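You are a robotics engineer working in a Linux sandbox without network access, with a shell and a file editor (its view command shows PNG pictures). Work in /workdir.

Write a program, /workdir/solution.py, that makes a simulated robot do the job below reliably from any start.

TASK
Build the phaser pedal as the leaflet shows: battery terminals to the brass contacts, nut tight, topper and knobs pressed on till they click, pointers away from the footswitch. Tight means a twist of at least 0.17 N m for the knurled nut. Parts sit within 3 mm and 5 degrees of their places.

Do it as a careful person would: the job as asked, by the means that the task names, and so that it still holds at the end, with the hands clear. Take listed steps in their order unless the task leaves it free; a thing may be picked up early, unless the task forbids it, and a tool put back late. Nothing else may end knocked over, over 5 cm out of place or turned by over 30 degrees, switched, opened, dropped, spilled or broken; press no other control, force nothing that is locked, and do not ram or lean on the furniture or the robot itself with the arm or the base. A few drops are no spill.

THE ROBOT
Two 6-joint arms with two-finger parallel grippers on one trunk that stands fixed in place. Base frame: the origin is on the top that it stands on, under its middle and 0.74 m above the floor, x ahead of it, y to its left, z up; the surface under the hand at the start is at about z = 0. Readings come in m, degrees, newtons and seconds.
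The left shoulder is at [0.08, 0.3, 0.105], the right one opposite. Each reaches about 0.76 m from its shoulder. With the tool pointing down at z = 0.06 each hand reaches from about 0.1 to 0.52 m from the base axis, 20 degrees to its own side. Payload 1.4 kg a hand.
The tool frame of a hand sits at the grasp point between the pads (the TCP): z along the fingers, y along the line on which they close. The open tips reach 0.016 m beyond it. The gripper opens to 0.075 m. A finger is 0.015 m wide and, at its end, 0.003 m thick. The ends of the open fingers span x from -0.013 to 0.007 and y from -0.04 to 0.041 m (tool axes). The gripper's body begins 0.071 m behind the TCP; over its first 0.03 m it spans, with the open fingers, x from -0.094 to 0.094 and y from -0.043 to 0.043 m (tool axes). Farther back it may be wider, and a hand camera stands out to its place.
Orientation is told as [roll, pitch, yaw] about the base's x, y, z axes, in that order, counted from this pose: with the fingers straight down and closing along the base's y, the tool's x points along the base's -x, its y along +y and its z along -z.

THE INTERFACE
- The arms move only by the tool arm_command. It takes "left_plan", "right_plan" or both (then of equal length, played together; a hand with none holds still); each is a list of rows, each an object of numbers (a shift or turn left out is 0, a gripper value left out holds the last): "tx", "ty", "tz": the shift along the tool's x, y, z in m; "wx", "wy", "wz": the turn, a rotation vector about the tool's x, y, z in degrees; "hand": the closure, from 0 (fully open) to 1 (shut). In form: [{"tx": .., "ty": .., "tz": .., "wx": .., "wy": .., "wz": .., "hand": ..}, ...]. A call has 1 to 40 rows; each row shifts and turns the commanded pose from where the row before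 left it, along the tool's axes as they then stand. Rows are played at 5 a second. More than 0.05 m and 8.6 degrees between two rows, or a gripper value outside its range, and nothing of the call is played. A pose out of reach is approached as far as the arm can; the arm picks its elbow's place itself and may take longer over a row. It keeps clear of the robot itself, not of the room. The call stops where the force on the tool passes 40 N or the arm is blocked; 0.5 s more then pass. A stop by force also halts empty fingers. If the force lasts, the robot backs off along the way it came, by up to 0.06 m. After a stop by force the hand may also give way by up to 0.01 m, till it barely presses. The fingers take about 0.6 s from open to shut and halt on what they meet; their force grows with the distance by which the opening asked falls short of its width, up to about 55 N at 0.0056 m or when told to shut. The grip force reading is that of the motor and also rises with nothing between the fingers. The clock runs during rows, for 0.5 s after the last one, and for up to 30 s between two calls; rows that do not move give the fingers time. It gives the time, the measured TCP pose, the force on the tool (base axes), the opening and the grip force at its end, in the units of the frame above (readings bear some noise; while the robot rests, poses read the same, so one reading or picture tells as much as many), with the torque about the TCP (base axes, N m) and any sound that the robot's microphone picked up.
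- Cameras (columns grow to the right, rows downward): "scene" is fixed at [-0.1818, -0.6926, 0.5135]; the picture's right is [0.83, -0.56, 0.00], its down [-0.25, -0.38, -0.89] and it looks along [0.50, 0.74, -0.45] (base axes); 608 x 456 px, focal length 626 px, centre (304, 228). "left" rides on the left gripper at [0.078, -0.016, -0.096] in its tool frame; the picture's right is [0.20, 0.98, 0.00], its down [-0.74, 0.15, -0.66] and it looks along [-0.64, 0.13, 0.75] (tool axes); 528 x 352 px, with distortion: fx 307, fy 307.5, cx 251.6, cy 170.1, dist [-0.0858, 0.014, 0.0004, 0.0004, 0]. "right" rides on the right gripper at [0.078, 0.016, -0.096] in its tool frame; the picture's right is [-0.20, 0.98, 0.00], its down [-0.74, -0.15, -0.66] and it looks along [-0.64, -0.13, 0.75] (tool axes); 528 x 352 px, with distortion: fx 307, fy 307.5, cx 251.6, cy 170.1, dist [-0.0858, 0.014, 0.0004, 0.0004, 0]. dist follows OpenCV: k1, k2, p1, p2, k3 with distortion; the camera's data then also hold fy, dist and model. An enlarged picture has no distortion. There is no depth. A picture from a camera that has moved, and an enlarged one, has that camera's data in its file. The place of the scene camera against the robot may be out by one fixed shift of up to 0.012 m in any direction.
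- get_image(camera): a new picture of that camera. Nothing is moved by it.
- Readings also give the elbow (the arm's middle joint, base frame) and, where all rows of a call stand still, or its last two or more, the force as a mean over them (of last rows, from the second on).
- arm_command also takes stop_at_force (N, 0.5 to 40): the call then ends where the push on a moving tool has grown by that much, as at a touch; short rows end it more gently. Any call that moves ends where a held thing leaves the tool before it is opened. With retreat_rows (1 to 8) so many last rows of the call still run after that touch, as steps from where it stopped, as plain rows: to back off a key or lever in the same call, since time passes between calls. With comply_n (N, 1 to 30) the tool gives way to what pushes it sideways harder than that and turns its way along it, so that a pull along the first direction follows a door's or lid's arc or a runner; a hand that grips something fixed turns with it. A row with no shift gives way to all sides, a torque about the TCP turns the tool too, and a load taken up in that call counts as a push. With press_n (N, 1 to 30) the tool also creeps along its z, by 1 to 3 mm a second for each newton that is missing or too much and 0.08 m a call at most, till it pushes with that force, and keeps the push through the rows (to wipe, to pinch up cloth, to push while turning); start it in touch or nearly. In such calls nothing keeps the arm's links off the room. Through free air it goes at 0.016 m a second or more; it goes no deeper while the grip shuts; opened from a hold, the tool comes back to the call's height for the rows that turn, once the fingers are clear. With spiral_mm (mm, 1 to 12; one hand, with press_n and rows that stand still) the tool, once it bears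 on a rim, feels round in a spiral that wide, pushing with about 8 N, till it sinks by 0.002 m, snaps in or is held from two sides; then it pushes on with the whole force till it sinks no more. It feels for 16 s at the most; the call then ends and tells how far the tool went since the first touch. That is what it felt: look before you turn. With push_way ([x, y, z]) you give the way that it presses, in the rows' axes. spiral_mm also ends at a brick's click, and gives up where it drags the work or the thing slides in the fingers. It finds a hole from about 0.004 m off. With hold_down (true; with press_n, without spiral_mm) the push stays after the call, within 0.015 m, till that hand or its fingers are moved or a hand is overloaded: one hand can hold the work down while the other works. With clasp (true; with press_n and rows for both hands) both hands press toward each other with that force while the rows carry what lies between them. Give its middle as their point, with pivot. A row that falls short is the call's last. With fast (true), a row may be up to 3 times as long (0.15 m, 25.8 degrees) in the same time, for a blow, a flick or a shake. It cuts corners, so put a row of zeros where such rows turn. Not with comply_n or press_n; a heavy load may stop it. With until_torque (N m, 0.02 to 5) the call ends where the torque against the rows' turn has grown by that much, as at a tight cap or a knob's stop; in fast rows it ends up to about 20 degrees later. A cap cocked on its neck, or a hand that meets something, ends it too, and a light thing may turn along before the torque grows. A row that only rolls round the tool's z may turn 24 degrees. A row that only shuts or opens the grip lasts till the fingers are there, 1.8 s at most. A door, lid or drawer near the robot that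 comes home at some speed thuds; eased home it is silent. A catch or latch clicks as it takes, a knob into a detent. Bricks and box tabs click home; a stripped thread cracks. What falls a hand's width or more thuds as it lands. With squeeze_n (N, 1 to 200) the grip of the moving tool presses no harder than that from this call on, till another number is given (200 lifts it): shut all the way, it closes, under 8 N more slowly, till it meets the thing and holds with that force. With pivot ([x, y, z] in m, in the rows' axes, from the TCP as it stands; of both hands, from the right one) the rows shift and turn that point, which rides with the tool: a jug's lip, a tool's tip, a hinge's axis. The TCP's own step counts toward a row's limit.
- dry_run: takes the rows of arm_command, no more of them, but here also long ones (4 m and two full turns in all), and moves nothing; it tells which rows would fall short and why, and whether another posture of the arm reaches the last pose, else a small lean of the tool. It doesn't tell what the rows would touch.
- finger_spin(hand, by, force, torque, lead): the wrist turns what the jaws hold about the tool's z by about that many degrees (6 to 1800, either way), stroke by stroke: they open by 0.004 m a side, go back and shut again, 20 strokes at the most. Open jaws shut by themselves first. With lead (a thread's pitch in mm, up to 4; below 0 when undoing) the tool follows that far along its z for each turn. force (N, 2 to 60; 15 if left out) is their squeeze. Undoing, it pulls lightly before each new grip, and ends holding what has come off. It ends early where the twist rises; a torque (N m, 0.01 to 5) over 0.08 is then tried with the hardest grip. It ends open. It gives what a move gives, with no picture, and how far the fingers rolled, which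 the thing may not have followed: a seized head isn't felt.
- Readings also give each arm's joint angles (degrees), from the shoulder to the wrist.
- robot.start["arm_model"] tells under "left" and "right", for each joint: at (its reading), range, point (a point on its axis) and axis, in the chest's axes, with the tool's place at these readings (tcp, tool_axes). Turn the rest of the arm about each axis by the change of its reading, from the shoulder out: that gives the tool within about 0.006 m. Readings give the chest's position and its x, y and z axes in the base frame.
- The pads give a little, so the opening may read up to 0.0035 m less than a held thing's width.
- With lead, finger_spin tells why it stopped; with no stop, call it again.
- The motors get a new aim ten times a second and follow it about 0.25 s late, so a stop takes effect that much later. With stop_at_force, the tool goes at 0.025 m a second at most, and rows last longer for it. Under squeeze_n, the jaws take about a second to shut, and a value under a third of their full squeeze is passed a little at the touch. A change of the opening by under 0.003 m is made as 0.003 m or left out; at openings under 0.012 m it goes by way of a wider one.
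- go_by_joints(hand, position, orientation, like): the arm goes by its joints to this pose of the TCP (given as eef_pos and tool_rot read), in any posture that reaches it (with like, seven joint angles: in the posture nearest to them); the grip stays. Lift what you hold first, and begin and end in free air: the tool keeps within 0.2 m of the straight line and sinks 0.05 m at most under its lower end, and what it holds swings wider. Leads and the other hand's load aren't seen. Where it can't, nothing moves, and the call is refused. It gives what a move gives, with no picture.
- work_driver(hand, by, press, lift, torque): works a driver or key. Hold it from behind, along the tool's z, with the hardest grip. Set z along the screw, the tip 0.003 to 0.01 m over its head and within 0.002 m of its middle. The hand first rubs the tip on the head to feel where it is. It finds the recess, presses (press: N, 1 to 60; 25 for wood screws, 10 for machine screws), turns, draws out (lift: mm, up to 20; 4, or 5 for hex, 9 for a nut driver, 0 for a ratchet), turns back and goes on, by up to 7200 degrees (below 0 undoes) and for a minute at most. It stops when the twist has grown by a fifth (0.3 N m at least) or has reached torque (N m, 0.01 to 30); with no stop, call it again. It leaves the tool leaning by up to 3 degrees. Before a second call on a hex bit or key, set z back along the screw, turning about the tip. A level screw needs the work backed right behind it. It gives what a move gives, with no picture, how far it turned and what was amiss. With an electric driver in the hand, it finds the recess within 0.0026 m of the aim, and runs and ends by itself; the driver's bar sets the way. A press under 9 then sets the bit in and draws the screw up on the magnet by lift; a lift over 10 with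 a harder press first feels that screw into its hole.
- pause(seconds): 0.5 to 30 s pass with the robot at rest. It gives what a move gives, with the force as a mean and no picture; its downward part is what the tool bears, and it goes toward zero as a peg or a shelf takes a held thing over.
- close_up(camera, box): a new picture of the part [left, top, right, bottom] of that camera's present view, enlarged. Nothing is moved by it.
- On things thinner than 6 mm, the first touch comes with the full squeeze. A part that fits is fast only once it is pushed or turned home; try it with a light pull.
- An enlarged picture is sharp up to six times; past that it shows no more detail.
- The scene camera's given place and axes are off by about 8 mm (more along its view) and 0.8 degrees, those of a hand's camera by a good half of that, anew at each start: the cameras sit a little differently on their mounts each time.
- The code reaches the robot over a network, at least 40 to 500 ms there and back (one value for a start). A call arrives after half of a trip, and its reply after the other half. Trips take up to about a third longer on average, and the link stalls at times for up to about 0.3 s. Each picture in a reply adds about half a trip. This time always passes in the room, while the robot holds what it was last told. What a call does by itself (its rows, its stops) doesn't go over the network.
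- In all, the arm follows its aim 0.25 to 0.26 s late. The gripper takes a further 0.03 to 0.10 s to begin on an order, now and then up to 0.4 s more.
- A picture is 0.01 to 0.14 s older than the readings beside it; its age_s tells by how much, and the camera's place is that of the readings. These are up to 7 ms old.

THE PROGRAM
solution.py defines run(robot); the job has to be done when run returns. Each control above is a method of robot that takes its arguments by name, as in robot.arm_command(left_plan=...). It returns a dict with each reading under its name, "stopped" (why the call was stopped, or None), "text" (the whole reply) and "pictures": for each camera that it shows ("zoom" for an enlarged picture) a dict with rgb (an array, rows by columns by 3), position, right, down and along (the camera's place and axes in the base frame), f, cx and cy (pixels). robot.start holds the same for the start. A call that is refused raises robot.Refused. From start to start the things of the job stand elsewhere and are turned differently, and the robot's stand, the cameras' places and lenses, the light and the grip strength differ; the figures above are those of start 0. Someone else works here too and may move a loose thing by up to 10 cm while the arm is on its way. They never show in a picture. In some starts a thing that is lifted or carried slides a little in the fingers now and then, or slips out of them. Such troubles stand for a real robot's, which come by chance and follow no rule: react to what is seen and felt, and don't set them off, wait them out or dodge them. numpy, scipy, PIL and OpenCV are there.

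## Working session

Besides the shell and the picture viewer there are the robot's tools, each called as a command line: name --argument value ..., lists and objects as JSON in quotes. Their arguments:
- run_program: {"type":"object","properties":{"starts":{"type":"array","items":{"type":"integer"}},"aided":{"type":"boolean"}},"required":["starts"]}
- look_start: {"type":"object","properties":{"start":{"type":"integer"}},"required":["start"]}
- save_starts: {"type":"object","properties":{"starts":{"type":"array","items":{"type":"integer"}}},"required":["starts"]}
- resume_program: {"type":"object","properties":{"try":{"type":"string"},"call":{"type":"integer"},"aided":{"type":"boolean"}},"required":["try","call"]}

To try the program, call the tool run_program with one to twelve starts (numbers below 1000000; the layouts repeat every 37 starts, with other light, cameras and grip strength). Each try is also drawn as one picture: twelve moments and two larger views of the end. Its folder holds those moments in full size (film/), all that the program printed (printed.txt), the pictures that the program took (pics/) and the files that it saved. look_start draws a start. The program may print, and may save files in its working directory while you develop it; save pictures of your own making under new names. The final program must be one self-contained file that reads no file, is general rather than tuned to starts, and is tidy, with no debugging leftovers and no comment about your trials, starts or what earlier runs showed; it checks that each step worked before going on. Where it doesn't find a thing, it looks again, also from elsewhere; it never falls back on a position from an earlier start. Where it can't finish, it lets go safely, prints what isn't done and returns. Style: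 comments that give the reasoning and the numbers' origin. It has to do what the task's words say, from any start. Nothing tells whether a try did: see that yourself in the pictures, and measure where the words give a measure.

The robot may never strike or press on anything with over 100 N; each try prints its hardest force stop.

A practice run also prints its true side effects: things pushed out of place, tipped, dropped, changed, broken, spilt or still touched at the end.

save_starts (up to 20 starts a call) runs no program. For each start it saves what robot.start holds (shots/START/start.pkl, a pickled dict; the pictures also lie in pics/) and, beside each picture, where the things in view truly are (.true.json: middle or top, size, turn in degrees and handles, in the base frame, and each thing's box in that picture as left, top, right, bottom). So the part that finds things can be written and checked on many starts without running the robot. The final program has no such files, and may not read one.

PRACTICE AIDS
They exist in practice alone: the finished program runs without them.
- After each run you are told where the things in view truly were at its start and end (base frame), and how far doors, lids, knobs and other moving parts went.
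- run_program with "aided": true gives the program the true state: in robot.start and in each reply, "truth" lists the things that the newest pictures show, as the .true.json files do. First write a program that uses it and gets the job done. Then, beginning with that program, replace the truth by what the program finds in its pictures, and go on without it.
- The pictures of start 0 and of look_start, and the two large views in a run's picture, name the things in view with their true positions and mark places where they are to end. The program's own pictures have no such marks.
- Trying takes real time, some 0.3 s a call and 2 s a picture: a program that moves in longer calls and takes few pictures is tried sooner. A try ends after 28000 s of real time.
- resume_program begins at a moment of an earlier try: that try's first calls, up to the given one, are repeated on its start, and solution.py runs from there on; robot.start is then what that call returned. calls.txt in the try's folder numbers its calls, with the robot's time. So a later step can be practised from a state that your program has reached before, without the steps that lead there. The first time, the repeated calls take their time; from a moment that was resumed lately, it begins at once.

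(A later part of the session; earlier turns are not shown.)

View /workdir/tmp/a.png

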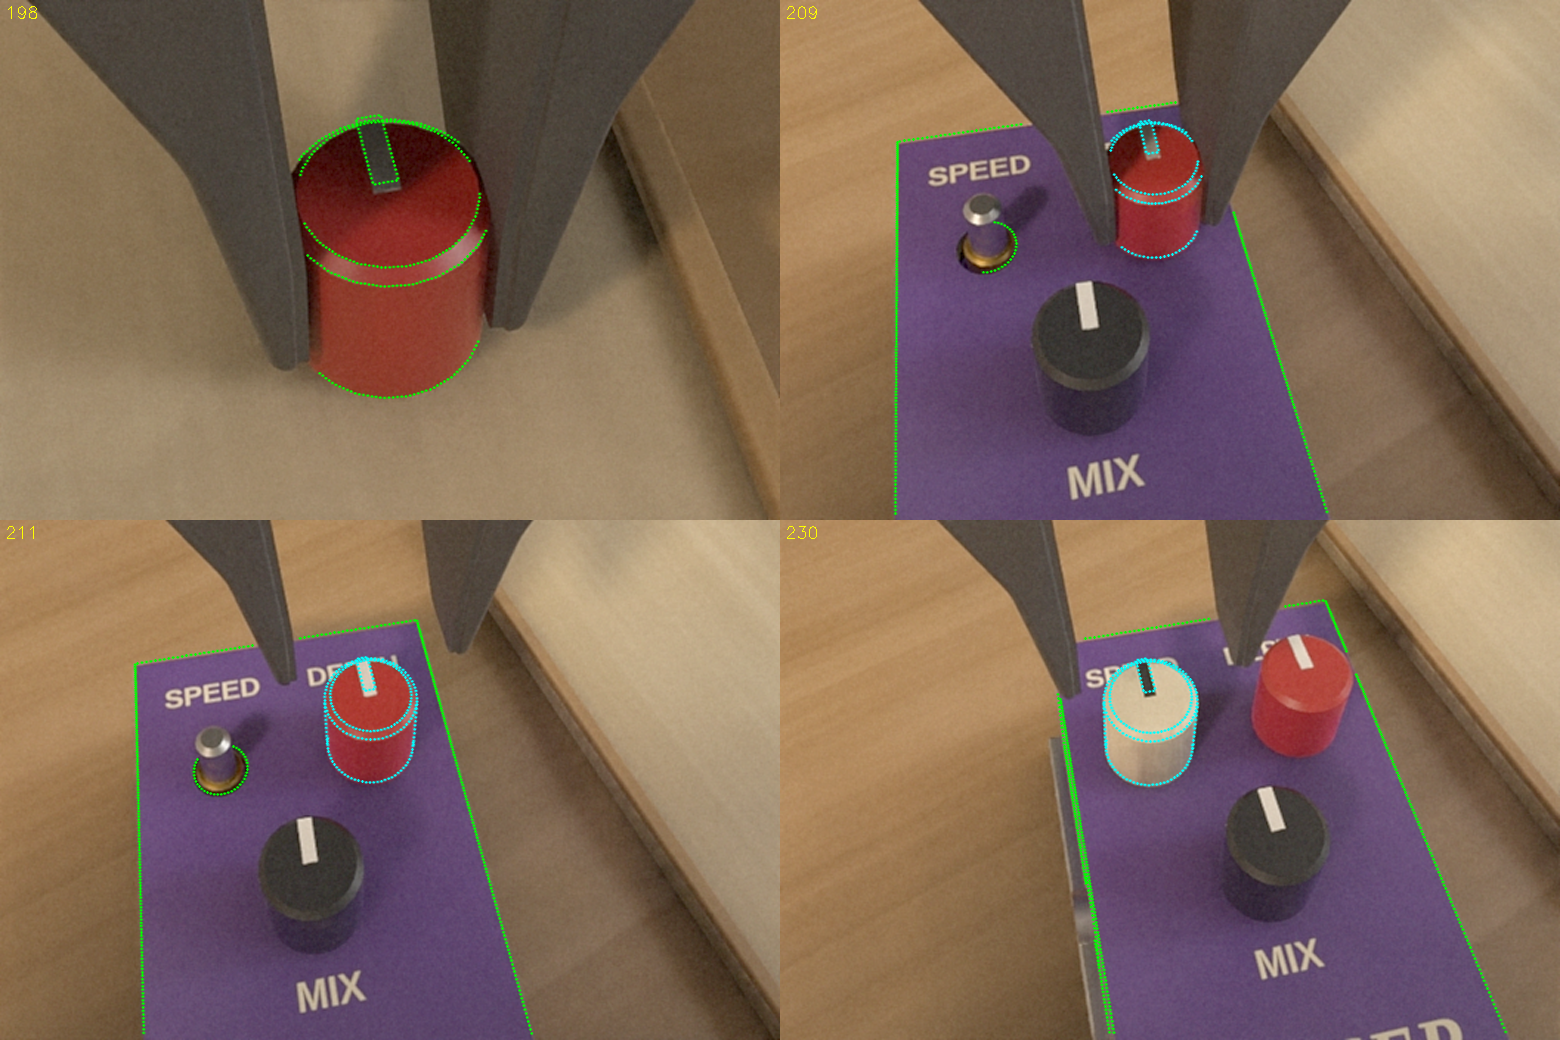

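```bash
cd /workdir; wc -l src/*.py; cat src/g_job.py
```

```text
   195 src/a_geom.py
   125 src/b_edges.py
   101 src/c_belief.py
   203 src/d_parts.py
   282 src/e_arm.py
   457 src/f_eyes.py
   670 src/g_job.py
    16 src/h_run.py
   105 src/z_dev.py
  2154 total
from f_eyes import *


# ---------------------------------------------------------------------------------------------
# The job.
# ---------------------------------------------------------------------------------------------

CROSSING = 88.0     # the finished pedal is 73 mm tall, and after a long move a hand may hang 10 mm low
TRAY = 6.0          # the height of the trays' floors
ASIDE = 330.0       # how far from the table's middle a hand waits while the other searches: just beyond its shoulder
HANDS_APART = 220.0     # the grippers' bodies stand out by 94 mm each, and neither is quite where it is read
UP = np.array([0.0, 0.0, 1.0])
CAMERA_BOX = rect(60, 100, -35, 35, -90)    # the front of a hand's camera, in the tool's axes
BRACKET = bracket_shape()
LEANS = range(-35, 36, 5)                   # leaning any more, the gripper's body comes too near the table


class Missing(Exception):
    """A thing was not found from any viewpoint, so that another try is of no use."""


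@dataclass
class Grip:
    arm: Arm
    tool: np.ndarray        # the tool's pose in the part's axes
    width: float            # of the part between the pads
    spare: float            # by how much the fingers are wider as they come down round it

    def opening(self):
        return min(self.width + self.spare, WIDEST)


class Job:
    def __init__(self, robot):
        belief = Belief()
        left, right = self.arms = [Arm(robot, belief, side) for side in ("left", "right")]
        base = self.base = Thing(belief, "base", BASE)
        board = self.board = Thing(belief, "circuit board", BOARD, left, base, pose((BOARD_X, 0, STANDOFF_TOP)))
        self.shell = Thing(belief, "shell", SHELL, right, base, pose((0, 0, PLATE)))
        self.nut = Thing(belief, "nut", NUT, right, base, pose((FOOTSWITCH_X, 0, PLATE + SHELL_HEIGHT)))
        knobs = [Thing(belief, name, kind, right, board, pose((x - BOARD_X, y, KNOB_FOOT - STANDOFF_TOP)))
                 for name, kind, (x, y) in zip(("black knob", "red knob", "cream knob"),
                                               (BLACK_KNOB, RED_KNOB, CREAM_KNOB), POTS)]
        # In the leaflet's order. Each part is fitted by the arm on whose side its tray stands.
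        self.parts = [Thing(belief, "first jack", JACK, left, base, pose((*JACK_SEATS[0], PLATE))),
                      Thing(belief, "second jack", JACK, left, base, pose((*JACK_SEATS[1], PLATE), 180)),
                      Thing(belief, "battery", BATTERY, left, base, pose((*BATTERY_SEAT, PLATE))),
                      board, self.shell, self.nut,
                      Thing(belief, "topper", TOPPER, right, base, pose((FOOTSWITCH_X, 0, TOPPER_FOOT))), *knobs]
        self.eyes = Eyes(belief, self.arms, [base] + self.parts)
        self.turned = 0.0       # how far the nut has been turned down
        self.posts = {}         # for each arm, the place that it was to watch and the pose from which it did
        self.failed = []        # tool poses of picks that went wrong, as on a tray's rim, which has no model

    def other(self, arm):
        return self.arms[arm is self.arms[0]]

    # -- Getting about ------------------------------------------------------------------------

    @staticmethod
    def aloft(arm, tool):
        """The pose over this one at which hand and load clear everything.
        Where the reach needs it, the hand leans outward, straightens up or turns a little."""
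        low = [[0, 0, TIP]] if arm.load is None else apply(arm.load.local, arm.load.kind.shape.corners())
        outward = tool[:3, 3] - arm.points[0]
        axis = np.cross(outward, UP) / norm(outward[:2])
        straighten = gap(hand_pose(tool[:3, 3], yaw_of(tool)), tool)
        for turn, share, lean in product((0, 5, -5), (0, 0.3, 0.6, 1), range(0, 45, 3)):
            high = nudge(nudge(tool, share * straighten), np.r_[0, 0, 0, lean * axis + turn * UP])
            high = lifted(high, max(0, CROSSING - apply(high, low)[:, 2].min()))
            if arm.reaches(high, lifted(high, 10)):
                return high
        raise Trouble(f"the {arm.side} hand cannot reach over {tool[:2, 3].round()}")

    def gets_to(self, arm, *tools):
        """Whether the arm can pass through these poses, if need be by way of the open space over its tray.
        Close to the shoulder, it would swing the camera into itself by rolling its wrist."""
        return (all(arm.sign * tool[1, 3] > HANDS_APART - ASIDE for tool in tools)
                and (arm.clears(*tools) or arm.clears(self.viewpoints(arm)[2], *tools)))

    def travel(self, arm, tool, opening=None):
        """Goes straight up, then across to the pose over this one."""
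        path, over_here = [self.aloft(arm, tool)], self.aloft(arm, arm.pose())
        rise = [over_here] * int(arm.pose()[2, 3] < over_here[2, 3] - 8)
        if not arm.clears(*rise, *path) and self.gets_to(arm, *path):
            path.insert(0, self.viewpoints(arm)[2])
        if rise and opening is not None:
            arm.go(rise.pop())      # the fingers move only once they are clear
        arm.go(*rise, *path, opening=opening)

    def leaving_order(self):
        """The hand that has come farther across is in the other's way, so it leaves first."""
        return sorted(self.arms, key=lambda arm: arm.sign * arm.pose()[1, 3])

    def withdraw(self):
        for arm in self.leaving_order():
            self.travel(arm, hand_pose((230, arm.sign * ASIDE, 150)))

    @staticmethod
    def post_for(arm, target):
        """A pose aside, from which the camera sees a place just past the tips of the open fingers.
        From 430 mm it sees a quarter of a millimetre, and leaves the working hand 50 mm or more of room."""
        eye = arm.told_mount[:3, 3]
        ray = unit((TIP + 8) * UP - eye)
        for distance, pitch, swing, roll in product((430, 380, 340), (-28, -20), (12, 0, 24, -12),
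                                                    (0, 20, -20, 35, -35)):
            tool = hand_pose((0, 0, 0), arm.swing_to(target) + swing * arm.sign, pitch)
            tool = tool @ nudge(np.eye(4), np.r_[0, 0, 0, roll * ray])
            tool[:3, 3] = target - apply(tool, eye + distance * ray)
            # It keeps away from its own shoulder and from the mast between the shoulders.
            if (norm(tool[:2, 3] - arm.points[0, :2]) > 110 and norm(tool[:2, 3]) > 140
                    and arm.reaches(tool, lifted(tool, 10))):
                trace(f'  standby {distance} {pitch} {swing} {roll} {tool[:3, 3]}')   #DEV
                return tool
        return hand_pose((170, arm.sign * ASIDE, 150))      # out of the way, at least

    def stand_by(self, arm):
        """The idle hand watches the pedal from another side. It keeps its post, where its errors are known by now."""
        target = self.base.pose()[:3, 3] + 40 * UP
        if arm not in self.posts or norm(target - self.posts[arm][0]) > 15:
            self.posts[arm] = target, self.post_for(arm, target)
        post = self.posts[arm][1]
        if norm(gap(post, arm.pose())) > 30 or arm.opening < WIDEST - 5:
            if not self.gets_to(arm, post):
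                self.withdraw()     # the working hand has come too far across
            self.travel(arm, post, WIDEST)

    # -- Finding things -----------------------------------------------------------------------

    @staticmethod
    def viewpoints(arm):
        """Over the arm's own tray first, then over the middle of the table, then round about."""
        s = arm.sign
        return [hand_pose(place, yaw, -3) for place, yaw in (
            ((180, s * 215, 155), 0), ((200, s * 60 - 30, 145), -s * 50), ((240, s * 200, 145), s * 5),
            ((190, s * 290, 150), -s * 25), ((190, s * 130, 145), s * 25), ((200, s * 10, 135), -s * 10),
            ((290, s * 120, 140), -s * 35), ((170, s * 340, 150), s * 10), ((300, s * 300, 140), -s * 15),
            ((300, s * 200, 145), -s * 100))]

    def look_round(self, arm, wanted):
        """Takes a wide picture, checks the loose things in it and searches it for the wanted ones."""
        picture = arm.picture()
        if arm.load is None:
            self.eyes.see_fingers(arm, picture)
        for thing in self.eyes.things:
            if thing.found and thing.parent is None and self.eyes.see(picture, thing) is False:
                if thing is not self.base and self.eyes.look(arm, thing)[0] is False:
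                    thing.lose()
        missing = [thing for thing in wanted if not (thing.found or self.search(arm, picture, thing))]
        # A small pale part may be lost in the wide view; it is sought again in an enlargement round its neighbours.
        small = [thing for thing in missing if thing.kind.patch < 20 and thing.arm is arm]
        places = np.array([thing.pose()[:3, 3] for thing in self.loose(arm) if thing.found])
        if small and len(places) and picture.inside(picture.project(arm.camera.pose(), places)[0]).all():
            picture = arm.picture(arm.box_round(places, 45))
            for thing in small:
                self.search(arm, picture, thing)

    def search(self, arm, picture, thing):
        """As Eyes.search, but the base is sought as the pedal now looks, with all that has been fitted to it."""
        fitted = [part for part in self.parts if part.parent is thing]
        if not fitted:
            return self.eyes.search(arm, picture, thing)
        shape = Shape().add(BASE.shape, np.eye(4))
        for part in fitted:
            shape.add(part.kind.shape, part.local)
            part.found = False
        thing.kind = replace(BASE, shape=shape)
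        if self.shell in fitted:
            thing.kind = replace(thing.kind, colour=SHELL.colour, patch=SHELL.patch, mark=SHELL.mark + PLATE * UP)
        try:
            return self.eyes.search(arm, picture, thing)
        finally:
            thing.kind = BASE
            for part in fitted:
                part.found = True

    def survey(self):
        """Each hand looks over its tray, then at the base, which ties the two arms' errors together."""
        for arm in self.arms:
            # The leaflet and other things stand close ahead of the hands, so they draw straight back first.
            arm.go(hand_pose((330, arm.sign * 290, 130)), self.viewpoints(arm)[0])
            self.look_round(arm, self.loose(arm))
            arm.go(self.viewpoints(arm)[1])
            self.look_round(arm, [self.base] + self.loose(arm))
            if arm is self.arms[0]:
                arm.go(self.viewpoints(arm)[2])
                self.look_round(arm, [self.base] + self.loose(arm))
        # The jacks are alike. One has to be turned half round, which folds the arm too far close to its shoulder.
        first, second = jacks = self.parts[:2]
        ways = [norm(jack.pose()[:3, 3] - jack.arm.points[0]) for jack in jacks]
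        if first.found and second.found and ways[1] < ways[0]:
            first.seat, second.seat = second.seat, first.seat

    def loose(self, arm):
        """The parts that an arm has still to fetch; the large ones first, as they may hide the small."""
        return sorted((part for part in self.parts if part.arm is arm and part.parent is None),
                      key=lambda part: -part.kind.patch)

    def find(self, thing, arm):
        """Searches for a thing round where it was last, then from one viewpoint after another."""
        for seeker in (arm, self.other(arm)):
            if not thing.fallen and self.search(seeker, seeker.picture(), thing):
                return
        for seeker in (arm, self.other(arm)):
            self.withdraw()
            for count, view in enumerate(self.views_of(seeker, thing) + self.viewpoints(seeker)):
                self.travel(seeker, view, WIDEST if seeker.load is None else None)
                self.look_round(seeker, [thing])
                if thing.found:
                    return
                # A part that a few views do not show standing may have been knocked over.
                thing.fallen = thing.fallen or (count > 2 and thing is not self.base)
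        raise Missing(f"the {thing.name} is nowhere to be seen")

    def views_of(self, arm, thing):
        """Tool poses from which the camera looks down on where a thing was, from three sides."""
        if thing.last is None:
            return []
        place = thing.last[:2, 3]
        views = [hand_pose((*place, 125), arm.swing_to(place) + swing, -8) @ pose((30, 0, 0)) for swing in (0, 70, -70)]
        return [view for view in views if self.gets_to(arm, lifted(view, 10), view)]

    def watch(self, thing):
        """Both cameras look at a part and at the pedal round its seat. Returns the step from the seat to the part."""
        pedal = [part for part in (self.shell, self.board) if part.done] + [self.base]
        points = np.vstack([thing.corners(), apply(thing.goal(), np.vstack([rect(-35, 35, -30, 30, 0),
                                                                            thing.kind.shape.corners()]))])
        # The board hides most of the base from its own hand's camera, which would take one edge for another
        # if the other camera had not narrowed things down first.
        first = self.other(thing.arm) if thing is self.board else thing.arm
        seen = [self.eyes.look(arm, *pedal, thing, round_about=points) for arm in (first, self.other(first))]
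        trace(f"  watch {thing.name}: miss {thing.miss()} doubt {np.sqrt(np.diag(thing.doubt_from(thing.on)))}")   #DEV
        if not any(any(each[:-1]) for each in seen):
            self.base.lose()
            raise Trouble("the pedal is no longer where it was")
        if not any(each[-1] for each in seen):
            if thing.arm.load is not thing:
                thing.lose(fallen=True)
            raise Trouble(f"the {thing.name} is not where it should be")
        return thing.miss()

    # -- Picking up ---------------------------------------------------------------------------

    def lands_on_others(self, thing, shape, at, margin):
        """Whether a shape that comes straight down to this pose meets a corner of any part but this one."""
        return any(shape.shades(at, apply(other.pose(), np.vstack(other.kind.shape.solids)), margin, -1)
                   for other in self.eyes.others(thing))

    def room_for(self, thing, tool, opening, margin):
        """Whether the open hand can come straight down to this pose without meeting another part."""
        hand = gripper_shape(opening)
        levels = np.vstack([np.linspace(solid[:4], solid[4:], 5) for solid in hand.solids])
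        points = apply(tool, np.linspace(levels, np.roll(levels, 1, 1), 4, endpoint=False).reshape(-1, 3))
        # The leaflet leans back by 35 degrees.
        reach = np.vstack([points, apply(tool, CAMERA_BOX)]) @ (1, 0, -0.7)
< truncated lines 267-402 >
....4, 7.6, 0, 0, 0))[:, 2].min() - floor - 1)
        grips = [Grip(arm, tool @ pose((0, 0, past - TIP)), width, spare)
                 for arm, spare in product((thing.arm, self.other(thing.arm)), (14, 7))]
        return [grip for grip in grips if self.can_take(thing, grip, at)
                and self.gets_to(grip.arm, lifted(at @ grip.tool, 35), at @ grip.tool)]

    def shift_for(self, thing):
        """The grip with which to shift a part. Leaning 35 degrees one way and then the other, a hand rolls it by 70;
        it topples the rest of the way by itself. So a part that is upside down is first laid on its side."""
        at, ways = thing.pose(), []
        for (heading, middle, width), flip, turn in product(thing.kind.pinches, (0, 180), range(-180, 180, 5)):
            tool = hand_pose(middle, heading + flip, turn)
            take_lean, askew = tilt_of(at @ tool @ DOWN), abs((at @ tool)[2, 1])
            for lean in LEANS if take_lean < LEANS[-1] + 3 else ():
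                left = self.landing(thing.kind, tool, lean)
                if 90 * (left // 100) < tilt_of(at) + 30:
                    ways.append((left + 0.7 * max(take_lean, abs(lean)) + 100 * askew, tool, width, lean))
        grips = {}
        for _, tool, width, lean in sorted(ways, key=lambda way: way[0]):
            if id(tool) not in grips:
                grips[id(tool)] = self.pinch_grips(thing, tool, width)
            for grip in grips[id(tool)]:
                if any(self.can_leave(thing, grip, leave) for leave in self.set_downs(thing, grip, lean)):
                    trace(f"  shift {thing.name} by {grip.arm.side} w{width} leans {tilt_of(at @ tool @ DOWN):.0f} {lean} landing {self.landing(thing.kind, tool, lean):.0f}")   #DEV
                    return grip
        # A fresh look may show it otherwise, and what went wrong once may work then.
        thing.lose()
        self.failed.clear()
        raise Trouble(f"no hand can take the {thing.name} as it lies")

    def shift(self, thing):
        if tilt_of(thing.pose()) < 10:
            thing.awkward.append(thing.pose())
        self.withdraw()
        grip = self.shift_for(thing)
        self.fetch(thing, grip)
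        self.set_down(grip.arm)

    def leave_for(self, thing, grip):
        """The pose in which to leave a part that is held so: on its tray, and as near upright as it gets."""
        leans = sorted(LEANS, key=lambda lean: self.landing(thing.kind, grip.tool, lean) + 0.7 * abs(lean))
        ways = [at for lean in leans for at in self.set_downs(thing, grip, lean)]
        # The place where it was first seen is the best, unless a part has had to be shifted from there.
        fresh = all(norm(gap(at, thing.home)) > 25 for at in thing.awkward + [thing.pose()])
        ways.insert(0 if fresh else len(ways), thing.home)
        for at in ways:
            if self.can_leave(thing, grip, at):
                trace(f"  set down {thing.name} at {at[:3, 3]} t{tilt_of(at):.0f} y{yaw_of(at):.0f} lean {tilt_of(at @ grip.tool @ DOWN):.0f}")   #DEV
                return at
        raise Trouble(f"there is no place to set the {thing.name} down")

    def set_down(self, arm):
        """Touches the held part down with a light push and lets go. It will be looked for afresh."""
        thing = arm.load
        at = self.leave_for(thing, Grip(arm, inv(thing.local), arm.load_width, 7))
        tool = at @ inv(thing.local)
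        self.travel(arm, tool)
        self.eyes.look(arm, thing)
        # It may have slid in the fingers on the way.
        points = np.vstack(thing.kind.shape.solids)
        tool = lifted(tool, apply(at, points)[:, 2].min() - apply(tool @ thing.local, points)[:, 2].min())
        arm.go(lifted(tool, 10), pace=15)
        arm.press(tool, 3, pace=2.5)
        self.let_go(arm, None)
        thing.lose(fallen=True)
        arm.go(self.aloft(arm, arm.pose()))

    # -- Fitting ------------------------------------------------------------------------------

    @staticmethod
    def holding(thing, height, aside=(0, 0)):
        """The tool pose that holds a part this high over its seat, and so far aside."""
        return lifted(thing.on.pose() @ pose((*aside, 0)) @ thing.seat, height) @ inv(thing.local)

    def line_up(self, thing, aside):
        """Brings a held part to just over its seat, correcting on the way down so that no joint has to reverse."""
        arm, entry = thing.arm, thing.kind.entry
        for height in (13, 6, 4, 3.5, 3.5, None):
            miss = self.watch(thing)
            # The chamfers of pockets, pins and shafts lead in what is off by a millimetre.
            if height is None or (miss[2] < entry + 7 and norm(miss[:2] - aside) < 0.9):
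                return
            arm.go(self.holding(thing, entry + height, aside), pace=15)

    def unsettle(self, thing):
        """After a push, the pedal and the part in the fingers may have given; board and shell have some play, too."""
        for each in (self.base, self.board, self.shell):
            if each is self.base or each.done:
                each.loosen([0.4, 0.4, 0, 0, 0, 0.3])
        thing.loosen([0.3, 0.3, 0.4, 0.7, 0.7, 0.7])

    def insert(self, thing):
        """Lowers a held part into its seat with a light push. Where it lands on a rim it is lifted and aimed anew."""
        arm, kind = thing.arm, thing.kind
        self.travel(arm, self.holding(thing, kind.entry + 12))
        aside, caught = np.zeros(2), []
        for _ in range(6):
            self.line_up(thing, aside)
            # In stages of 7 mm, so that a part that is caught meets 3 N more at most.
            stages = int(np.ceil((kind.entry - kind.rest) / 7))
            for height in np.linspace(kind.entry, kind.rest, stages + 1)[1:]:
                arm.run(arm.route([self.holding(thing, height, aside)], 2.5))
                trace(f"  lowered {thing.name} to {height:.1f}: {thing.miss()} F {arm.push}")   #DEV
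                if thing.miss()[2] > height + 4:
                    break
            else:
                arm.press(self.holding(thing, kind.rest, aside), 6)
            self.unsettle(thing)
            miss = self.watch(thing)
            # The fingertips may land on a pocket's wall first; a part that is level drops the rest of the way.
            if miss[2] < kind.rest + (3.0 if kind.rest == 0 and norm(miss[3:5]) < 3 else 1.5):
                return
            trace(f" {thing.name} caught at {thing.miss()}")   #DEV
            # The pictures may be out by half a millimetre or more: the aim moves off where it seemed in line but stuck.
            caught.append(miss[:2])
            aside = max([np.zeros(2), *ring(0, 0, 0, 0.8, 8)[:, :2]],
                        key=lambda aim: min(1.5, *np.linalg.norm(caught - aim, axis=1)) - norm(aim) / 2)
            arm.go(self.holding(thing, kind.entry + 10, aside), pace=10)
        # It gets a fresh grip, and the pedal a fresh search: shoved along its length, it still matches in part.
        self.set_down(arm)
        self.base.lose()
        raise Trouble(f"the {thing.name} will not go into its seat")

    def snap(self, thing):
        """Presses harder step by step till the part clicks."""
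        arm = thing.arm
        arm.heard.clear()
        for force in (12, 16, 19, 22, 25):
            arm.press(self.holding(thing, thing.miss()[2]), force)
            trace(f"  press {force}: F {arm.push} {thing.miss()} {arm.heard}")   #DEV
            if any("snap" in sound or "click" in sound for sound in arm.heard):
                return self.unsettle(thing)
        raise Trouble(f"the {thing.name} did not click")

    def true_up(self, knob):
        """Takes a knob that has clicked on askew, and turns it with its pot till the pointer is right."""
        arm, grip = knob.arm, self.grip_for(knob)
        if grip is None:
            raise Trouble(f"there is no room to turn the {knob.name}")
        self.travel(arm, knob.pose() @ grip.tool, grip.opening())
        self.come_down(knob, grip)
        try:
            arm.stay(opening=0, squeeze_n=knob.kind.squeeze)
            turn = pose(yaw=-knob.miss()[5])
            arm.press(knob.pose() @ turn @ inv(knob.pose()) @ arm.pose(), 5, pace=3)
            knob.put(self.base, knob.local @ turn, [0.3, 0.3, 0.3, 0.5, 0.5, 3])
        finally:
            arm.relax(grip.width + 8)

    def over_nut(self, heading):
        """The fingertips just above the nut's foot, and so far above the shell that they cannot drag on it."""
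        height = max(self.nut.miss()[2] + 1, 5)
        return hand_pose(self.nut.goal()[:3, 3] + (height + TIP) * UP, heading)

    def tighten(self):
        """Turns the nut down, stroke by stroke, till the wrist feels about twice the twist that is asked for."""
        nut, arm = self.nut, self.nut.arm
        if abs(arm.opening - 40) > 3:
            arm.relax(40)
        if norm(gap(self.over_nut(0), arm.pose())[:3]) > 15:
            self.travel(arm, self.over_nut(0), 40)
            self.watch(nut)
            arm.go(lifted(self.over_nut(0), 20), pace=15)
        for _ in range(18):     # 6.4 mm of thread of 1 mm pitch take 11 strokes of 210 degrees
            # The wrist rolls 118 degrees either way from the heading of the arm itself.
            middle, heading = arm.swing_to(nut.pose()[:3, 3]), yaw_of(arm.pose())
            swing = [turn for turn in range(-115, 116, 5) if arm.reaches(self.over_nut(middle + turn))]
            if len(swing) < 12:
                raise Trouble("the hand has no room to turn the nut")
            start, sweep = middle + swing[-2], swing[-2] - swing[1]
            arm.roll(self.over_nut(heading), wrap(heading - middle) - swing[-2], 20)
            self.base.loosen([1, 1, 0, 0, 0, 1])
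            lift = self.watch(nut)[2]
            if norm(gap(arm.pose(), self.over_nut(start))[:3]) > 2.5:
                arm.go(self.over_nut(start), pace=10)
            arm.stay(opening=0, squeeze_n=200)
            if abs(arm.opening - NUT_WIDTH) > 4:
                raise Trouble("the fingers did not close on the nut")
            turned, twists = self.stroke(self.over_nut(start), sweep, lift)
            trace(f"  stroke from {lift:.2f}: {turned:.0f} of {sweep} {np.array(twists)}")   #DEV
            nut.put(self.base, pose(nut.seat[:3, 3] + (lift - turned / 360) * UP, yaw_of(nut.local) - turned),
                    [0.3, 0.3, 0.3, 0.5, 0.5, 4])
            arm.relax(40)
            if len(twists) > 1 and np.mean(twists[-2:]) > 0.27:
                return
        raise Trouble("the nut does not get tight")

    def stroke(self, begin, sweep, lift):
        """Turns the gripped nut clockwise. Returns how far, and the twists that were read once it began to bind."""
        arm, turned, twists = self.nut.arm, 0.0, []
        # It runs free for six turns, till it is seen on the shell. What surely is free is done in one go.
        free = min(sweep, 5.5 * 360 - self.turned, 360 * (lift - 0.4))
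        if free > 30:
            arm.roll(begin, free, 20, 5)
            turned = free
        # The twist rises by 0.02 N m a degree at most. A push of 16 N keeps the pedal from turning along below 0.5 N m.
        while turned < sweep - 5 and len(twists) < 5 and not (len(twists) > 1 and twists[-1] > 0.36):
            step = min(sweep - turned, 20 if arm.twist < 0.12 else 6)
            arm.press(begin @ pose(yaw=turned + step), 16, pace=6)
            turned += step
            trace(f"   turn {turned:.0f} M {arm.twist} F {arm.push} w {arm.opening:.1f}")   #DEV
            if arm.twist > 0.2:
                twists.append(arm.twist)
        self.turned += turned
        return turned, twists

    def let_go(self, arm, parent):
        """Eases the push and opens the fingers a little."""
        thing, arm.load = arm.load, None
        thing.hand_to(parent, [0.5, 0.5, 1, 1.5, 1.5, 1.5])
        arm.relax(40 if thing is self.nut else min(arm.load_width + 8, WIDEST))

    @staticmethod
    def seated(thing):
        """The task allows 3 mm and 5 degrees. Nut and topper may be turned any way."""
        miss = thing.miss()
        turn = tilt_of(inv(thing.goal()) @ thing.pose()) if thing.kind in (NUT, TOPPER) else norm(miss[3:])
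        return norm(miss[:2]) < 2.5 and abs(miss[2]) < 1.5 and turn < 4

    def fit(self, thing):
        """Takes a part from wherever it has got to into its seat, and checks it there with the hand lifted off."""
        arm, kind = thing.arm, thing.kind
        for each in (self.base, thing):
            if not each.found:
                self.find(each, self.other(arm) if arm.load else arm)
        thing.fast = thing.fast and norm(thing.miss()[:2]) < 5
        if thing.parent is None and (thing.fast or (self.seated(thing) and not kind.snaps and kind is not NUT)):
            thing.hand_to(self.base, np.zeros(6))       # it has fallen into its seat, or was only lost from view
        elif not thing.fast:
            self.stand_by(self.other(arm))
            if arm.load is None:
                grip = self.grip_for(thing)
                if grip is None:
                    return self.shift(thing)
                self.fetch(thing, grip)
            self.insert(thing)
            checkpoint(self, "in " + thing.name)   #DEV
            if kind.snaps:
                self.snap(thing)
            thing.fast = kind.snaps or kind is NUT
            self.let_go(arm, self.base)
        elif kind.pointer and abs(thing.miss()[5]) > 2:
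            self.true_up(thing)
        self.stand_by(self.other(arm))
        if kind is NUT:
            self.tighten()
        arm.go(self.aloft(arm, arm.pose()))
        self.base.loosen([1, 1, 0, 0, 0, 1])
        self.watch(thing)
        if not self.seated(thing):
            raise Trouble(f"the {thing.name} is not in its seat")
        thing.done = True
        trace(f" done {thing.name} {thing.miss()}")   #DEV
        checkpoint(self, "done " + thing.name)   #DEV

    def give_up(self, arm):
        """Sets a held part down, and lifts the hand clear."""
        if arm.load is not None:
            self.set_down(arm)
        elif arm.opening < 30:
            arm.relax(30)
        self.travel(arm, self.viewpoints(arm)[0])

    def build(self):
        self.survey()
        for part in self.parts:
            for _ in range(20):
                try:
                    # A part that is still held gets a fresh grip, unless it was the pedal that had moved.
                    for arm in self.arms:
                        if arm.load is not None and self.base.found:
                            self.give_up(arm)
                    if not part.done:
                        self.fit(part)
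                except Trouble as trouble:
                    print(f"Trying again: {trouble}.")
                    trace(f"  TROUBLE {trouble}")   #DEV
                    checkpoint(self, "trouble " + part.name)   #DEV
            if not (part.done or part.fast):
                return
```

```bash
cd /workdir; sed -n 262,405p src/g_job.py
```

```text
        """Whether a pick went wrong along the same line (to 12 mm and 25 degrees) and at a lean within 40 degrees."""
        steps = [pose((0, 0, -TIP)) @ inv(failed) @ tool @ pose((0, 0, TIP)) for failed in self.failed]
        return any(norm(step[:3, 3]) < 12 and abs(step[1, 1]) > 0.9 and tilt_of(step) < 40 for step in steps)

    def can_take(self, thing, grip, at):
        """Whether the hand reaches a part at this pose, with a margin to its neighbours like that to the part."""
        tool = at @ grip.tool
        return (not self.has_failed(tool) and grip.arm.reaches(tool, lifted(tool, 35))
                and self.room_for(thing, tool, grip.opening(), grip.spare / 4))

    def grip_for(self, thing):
        """The plainest grip that can take a part where it is and bring it to its seat; None where there is none."""
        kind, arm = thing.kind, thing.arm
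        at, goal = thing.pose(), lifted(thing.goal(), kind.rest)
        # Fingertips that reach below a part need the room that only the rails of its tray give.
        holds = [(hold, width) for hold, width in kind.holds if hold[2] > 0 or not thing.fallen]
        ways = product(range(len(holds)), kind.turns, (0,) if kind is NUT else range(-10, 31, 5), (14, 10, 7, 5))
        ways = sorted(ways, key=lambda way: 10 * way[0] + 0.1 * abs(way[1]) + abs(way[2]) + 150 / way[3])
        for rank, turn, lean, spare in ways:
            hold, width = holds[rank]
            # A leaning finger's corner comes lower than its middle, by up to 7.6 mm times the sine.
            tips = hold + 7.6 * abs(np.sin(np.radians(lean))) * UP + np.clip(lean, 0, 10) * np.array(kind.dodge)
            grip = Grip(arm, hand_pose(tips, turn, -lean) @ pose((0, 0, -TIP)), width, spare)
            take, leave = at @ grip.tool, goal @ grip.tool
            # Between the knobs the fingers need room to open. Where shifting a part has not helped, they may brush.
            opening, margin = (width + 8, spare / 7 - 0.5) if kind.snaps else (width, 0)
            # The reach above the seat is for the look before the part goes in, and for the arm's sag.
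            if (tilt_of(at) < 30 and arm.reaches(leave, lifted(leave, kind.entry + 22))
                    and self.can_take(thing, grip, at)
                    and self.room_for(thing, leave, opening, margin - min(len(thing.awkward), 3))
                    and self.gets_to(arm, lifted(take, 35), take, lifted(take, -3))):
                trace(f"  grip {thing.name} {turn} {lean} {spare} hold {rank}")   #DEV
                return grip
        return None

    def come_down(self, thing, grip):
        """Comes down round a part in stages and looks each time. Returns the step that is left to the grip's pose."""
        arm = grip.arm
        for _ in range(8):
            if self.eyes.look(arm, thing)[0] is False:
                thing.lose()
                raise Trouble(f"the {thing.name} is no longer where it was")
            tool = thing.pose() @ grip.tool
            miss, across = gap(tool, arm.pose())[:3], tool[:3, 1]
            trace(f"  pick {thing.name}: miss {miss} F {arm.push}")   #DEV
            # The tray may keep the fingertips from going as low as they would.
            if arm.push > arm.TOUCH or (norm(miss[:2]) < 1.5 and (abs(miss[2]) < 1 or (miss[2] > -6 and arm.push > 3))):
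                break
            # The fingers pass the part's top only once they are in line, and along its sides even where it leans.
            above = thing.corners()[:, 2].max() - apply(tool, (0, 0, TIP))[2] + 8
            if -miss[2] < above - 8 or (-miss[2] < above + 8 and abs(across @ miss) < max(grip.spare / 2 - 1.5, 1.2)):
                above = 0
            way = UP - across * across[2]
            arm.go(nudge(tool, np.r_[above * way / way[2], 0, 0, 0]), pace=15)
        return miss

    def fetch(self, thing, grip):
        """Goes over a part, makes sure that it and its neighbours are still there, and picks it up."""
        arm = grip.arm
        self.travel(arm, thing.pose() @ grip.tool, grip.opening())
        self.look_round(arm, self.loose(arm))
        if not (thing.found and self.can_take(thing, grip, thing.pose())):
            raise Trouble(f"the {thing.name} or its neighbour is no longer where it was")
        if norm(gap(self.aloft(arm, thing.pose() @ grip.tool), arm.pose())) > 15:
            self.travel(arm, thing.pose() @ grip.tool)
        self.failed.append(thing.pose() @ grip.tool)        # till it has worked
        miss = self.come_down(thing, grip)
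        if miss[2] > -6:
            arm.stay(opening=0, squeeze_n=thing.kind.squeeze)
        trace(f"  gripped {thing.name}: opening {arm.opening:.1f}")   #DEV
        if not -4.5 < arm.opening - grip.width < 3:
            arm.stay(opening=grip.opening())
            arm.go(self.aloft(arm, arm.pose()))
            thing.lose(fallen=True)
            raise Trouble(f"the fingers did not get hold of the {thing.name}")
        self.failed.pop()
        # The jaws shove it to their middle and turn it square to them.
        thing.hand_to(arm, [0.4, 0.4 + abs(arm.pose()[:3, 1] @ miss), 0.3, 1.0, 1.0, 1.5])
        arm.load, arm.load_width = thing, grip.width
        self.eyes.look(arm, thing)
        trace(f"  held {thing.name}: {gap(thing.local, inv(grip.tool))}")   #DEV

    # -- Shifting a part that cannot be fitted from where or how it lies ----------------------

    def clear_places(self, thing):
        """Places on a part's tray, between those at which parts were first seen; the most open first."""
        homes = [part.home[:2, 3] for part in self.parts if part.arm is thing.arm and part.home is not None]
        others = [other.pose() for other in self.eyes.others(thing)]
        # The rails on which the board stood remain in its tray.
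        others += [self.board.home] * (self.board.home is not None) + thing.awkward
        places = [(a + b) / 2 for a, b in combinations_with_replacement(homes, 2)]
        return sorted(places, key=lambda place: -min(norm(place - at[:2, 3]) for at in others))[:6]

    @staticmethod
    def landing(kind, tool, lean):
        """What is left to put right when a hand that holds a part so lets go at this lean: 100 for each quarter turn
        by which the part comes to lie off upright, and the degrees through which it has to topple."""
        length, _, height = np.ptp(apply(pose(yaw=-yaw_of(tool)), np.vstack(kind.shape.solids)), axis=0)
        tipping = np.degrees(np.arctan2(length, height))        # rolled any further, it falls on its side
        roll = tilt_of(hand_pose((0, 0, 0), 0, lean) @ inv(tool))
        quarters = int(roll + 10 > tipping) + int(roll + 10 > 180 - tipping)       # 10 degrees are for safety
        return 100 * quarters + abs(roll - 90 * quarters)

    def set_downs(self, thing, grip, lean):
        """Poses in which a hand that leans so can bring a part down on its tray, the best first."""
        points, middle = np.vstack(thing.kind.shape.solids), thing.kind.shape.corners().mean(0)
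        upright, poses = self.landing(thing.kind, grip.tool, lean) < 100, []
        for (rank, place), turn in product(enumerate(self.clear_places(thing)), range(0, 360, 15)):
            at = hand_pose((0, 0, 0), turn, lean) @ inv(grip.tool)
            at[:3, 3] += np.r_[place - apply(at, middle)[:2], TRAY - apply(at, points)[:, 2].min()]
            # Upright, it is to be turned as in its seat. Otherwise the pinch is to point at the shoulder,
            # for then the wrist can lean either way about it.
            if upright:
                off = wrap(turn - yaw_of(grip.tool) - yaw_of(thing.goal()), thing.kind.period or 15)
            else:
                off = wrap(turn - 90 - grip.arm.swing_to(place), 180)
            poses.append((abs(off) + 10 * rank, at))
        return [at for _, at in sorted(poses, key=lambda each: each[0])]

    def can_leave(self, thing, grip, at):
        """Whether hand and part can come down to this pose of the part, with no other part beneath."""
        tool = at @ grip.tool
        return (tilt_of(tool @ DOWN) < LEANS[-1] + 3 and not self.lands_on_others(thing, thing.kind.shape, at, 4.0)
                and self.can_take(thing, grip, at) and self.gets_to(grip.arm, tool))

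    def pinch_grips(self, thing, tool, width):
        """The grips of either hand that can take a part with the fingertips at this pose in it, or a little past."""
        at = thing.pose()
        floor = apply(at, np.vstack(thing.kind.shape.solids))[:, 2].min()
        past = min(5, apply(at @ tool, rect(-3.4, 7.6, 0, 0, 0))[:, 2].min() - floor - 1)
        grips = [Grip(arm, tool @ pose((0, 0, past - TIP)), width, spare)
                 for arm, spare in product((thing.arm, self.other(thing.arm)), (14, 7))]
        return [grip for grip in grips if self.can_take(thing, grip, at)
                and self.gets_to(grip.arm, lifted(at @ grip.tool, 35), at @ grip.tool)]

    def shift_for(self, thing):
        """The grip with which to shift a part. Leaning 35 degrees one way and then the other, a hand rolls it by 70;
        it topples the rest of the way by itself. So a part that is upside down is first laid on its side."""
        at, ways = thing.pose(), []
        for (heading, middle, width), flip, turn in product(thing.kind.pinches, (0, 180), range(-180, 180, 5)):
            tool = hand_pose(middle, heading + flip, turn)
            take_lean, askew = tilt_of(at @ tool @ DOWN), abs((at @ tool)[2, 1])
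            for lean in LEANS if take_lean < LEANS[-1] + 3 else ():
                left = self.landing(thing.kind, tool, lean)
```

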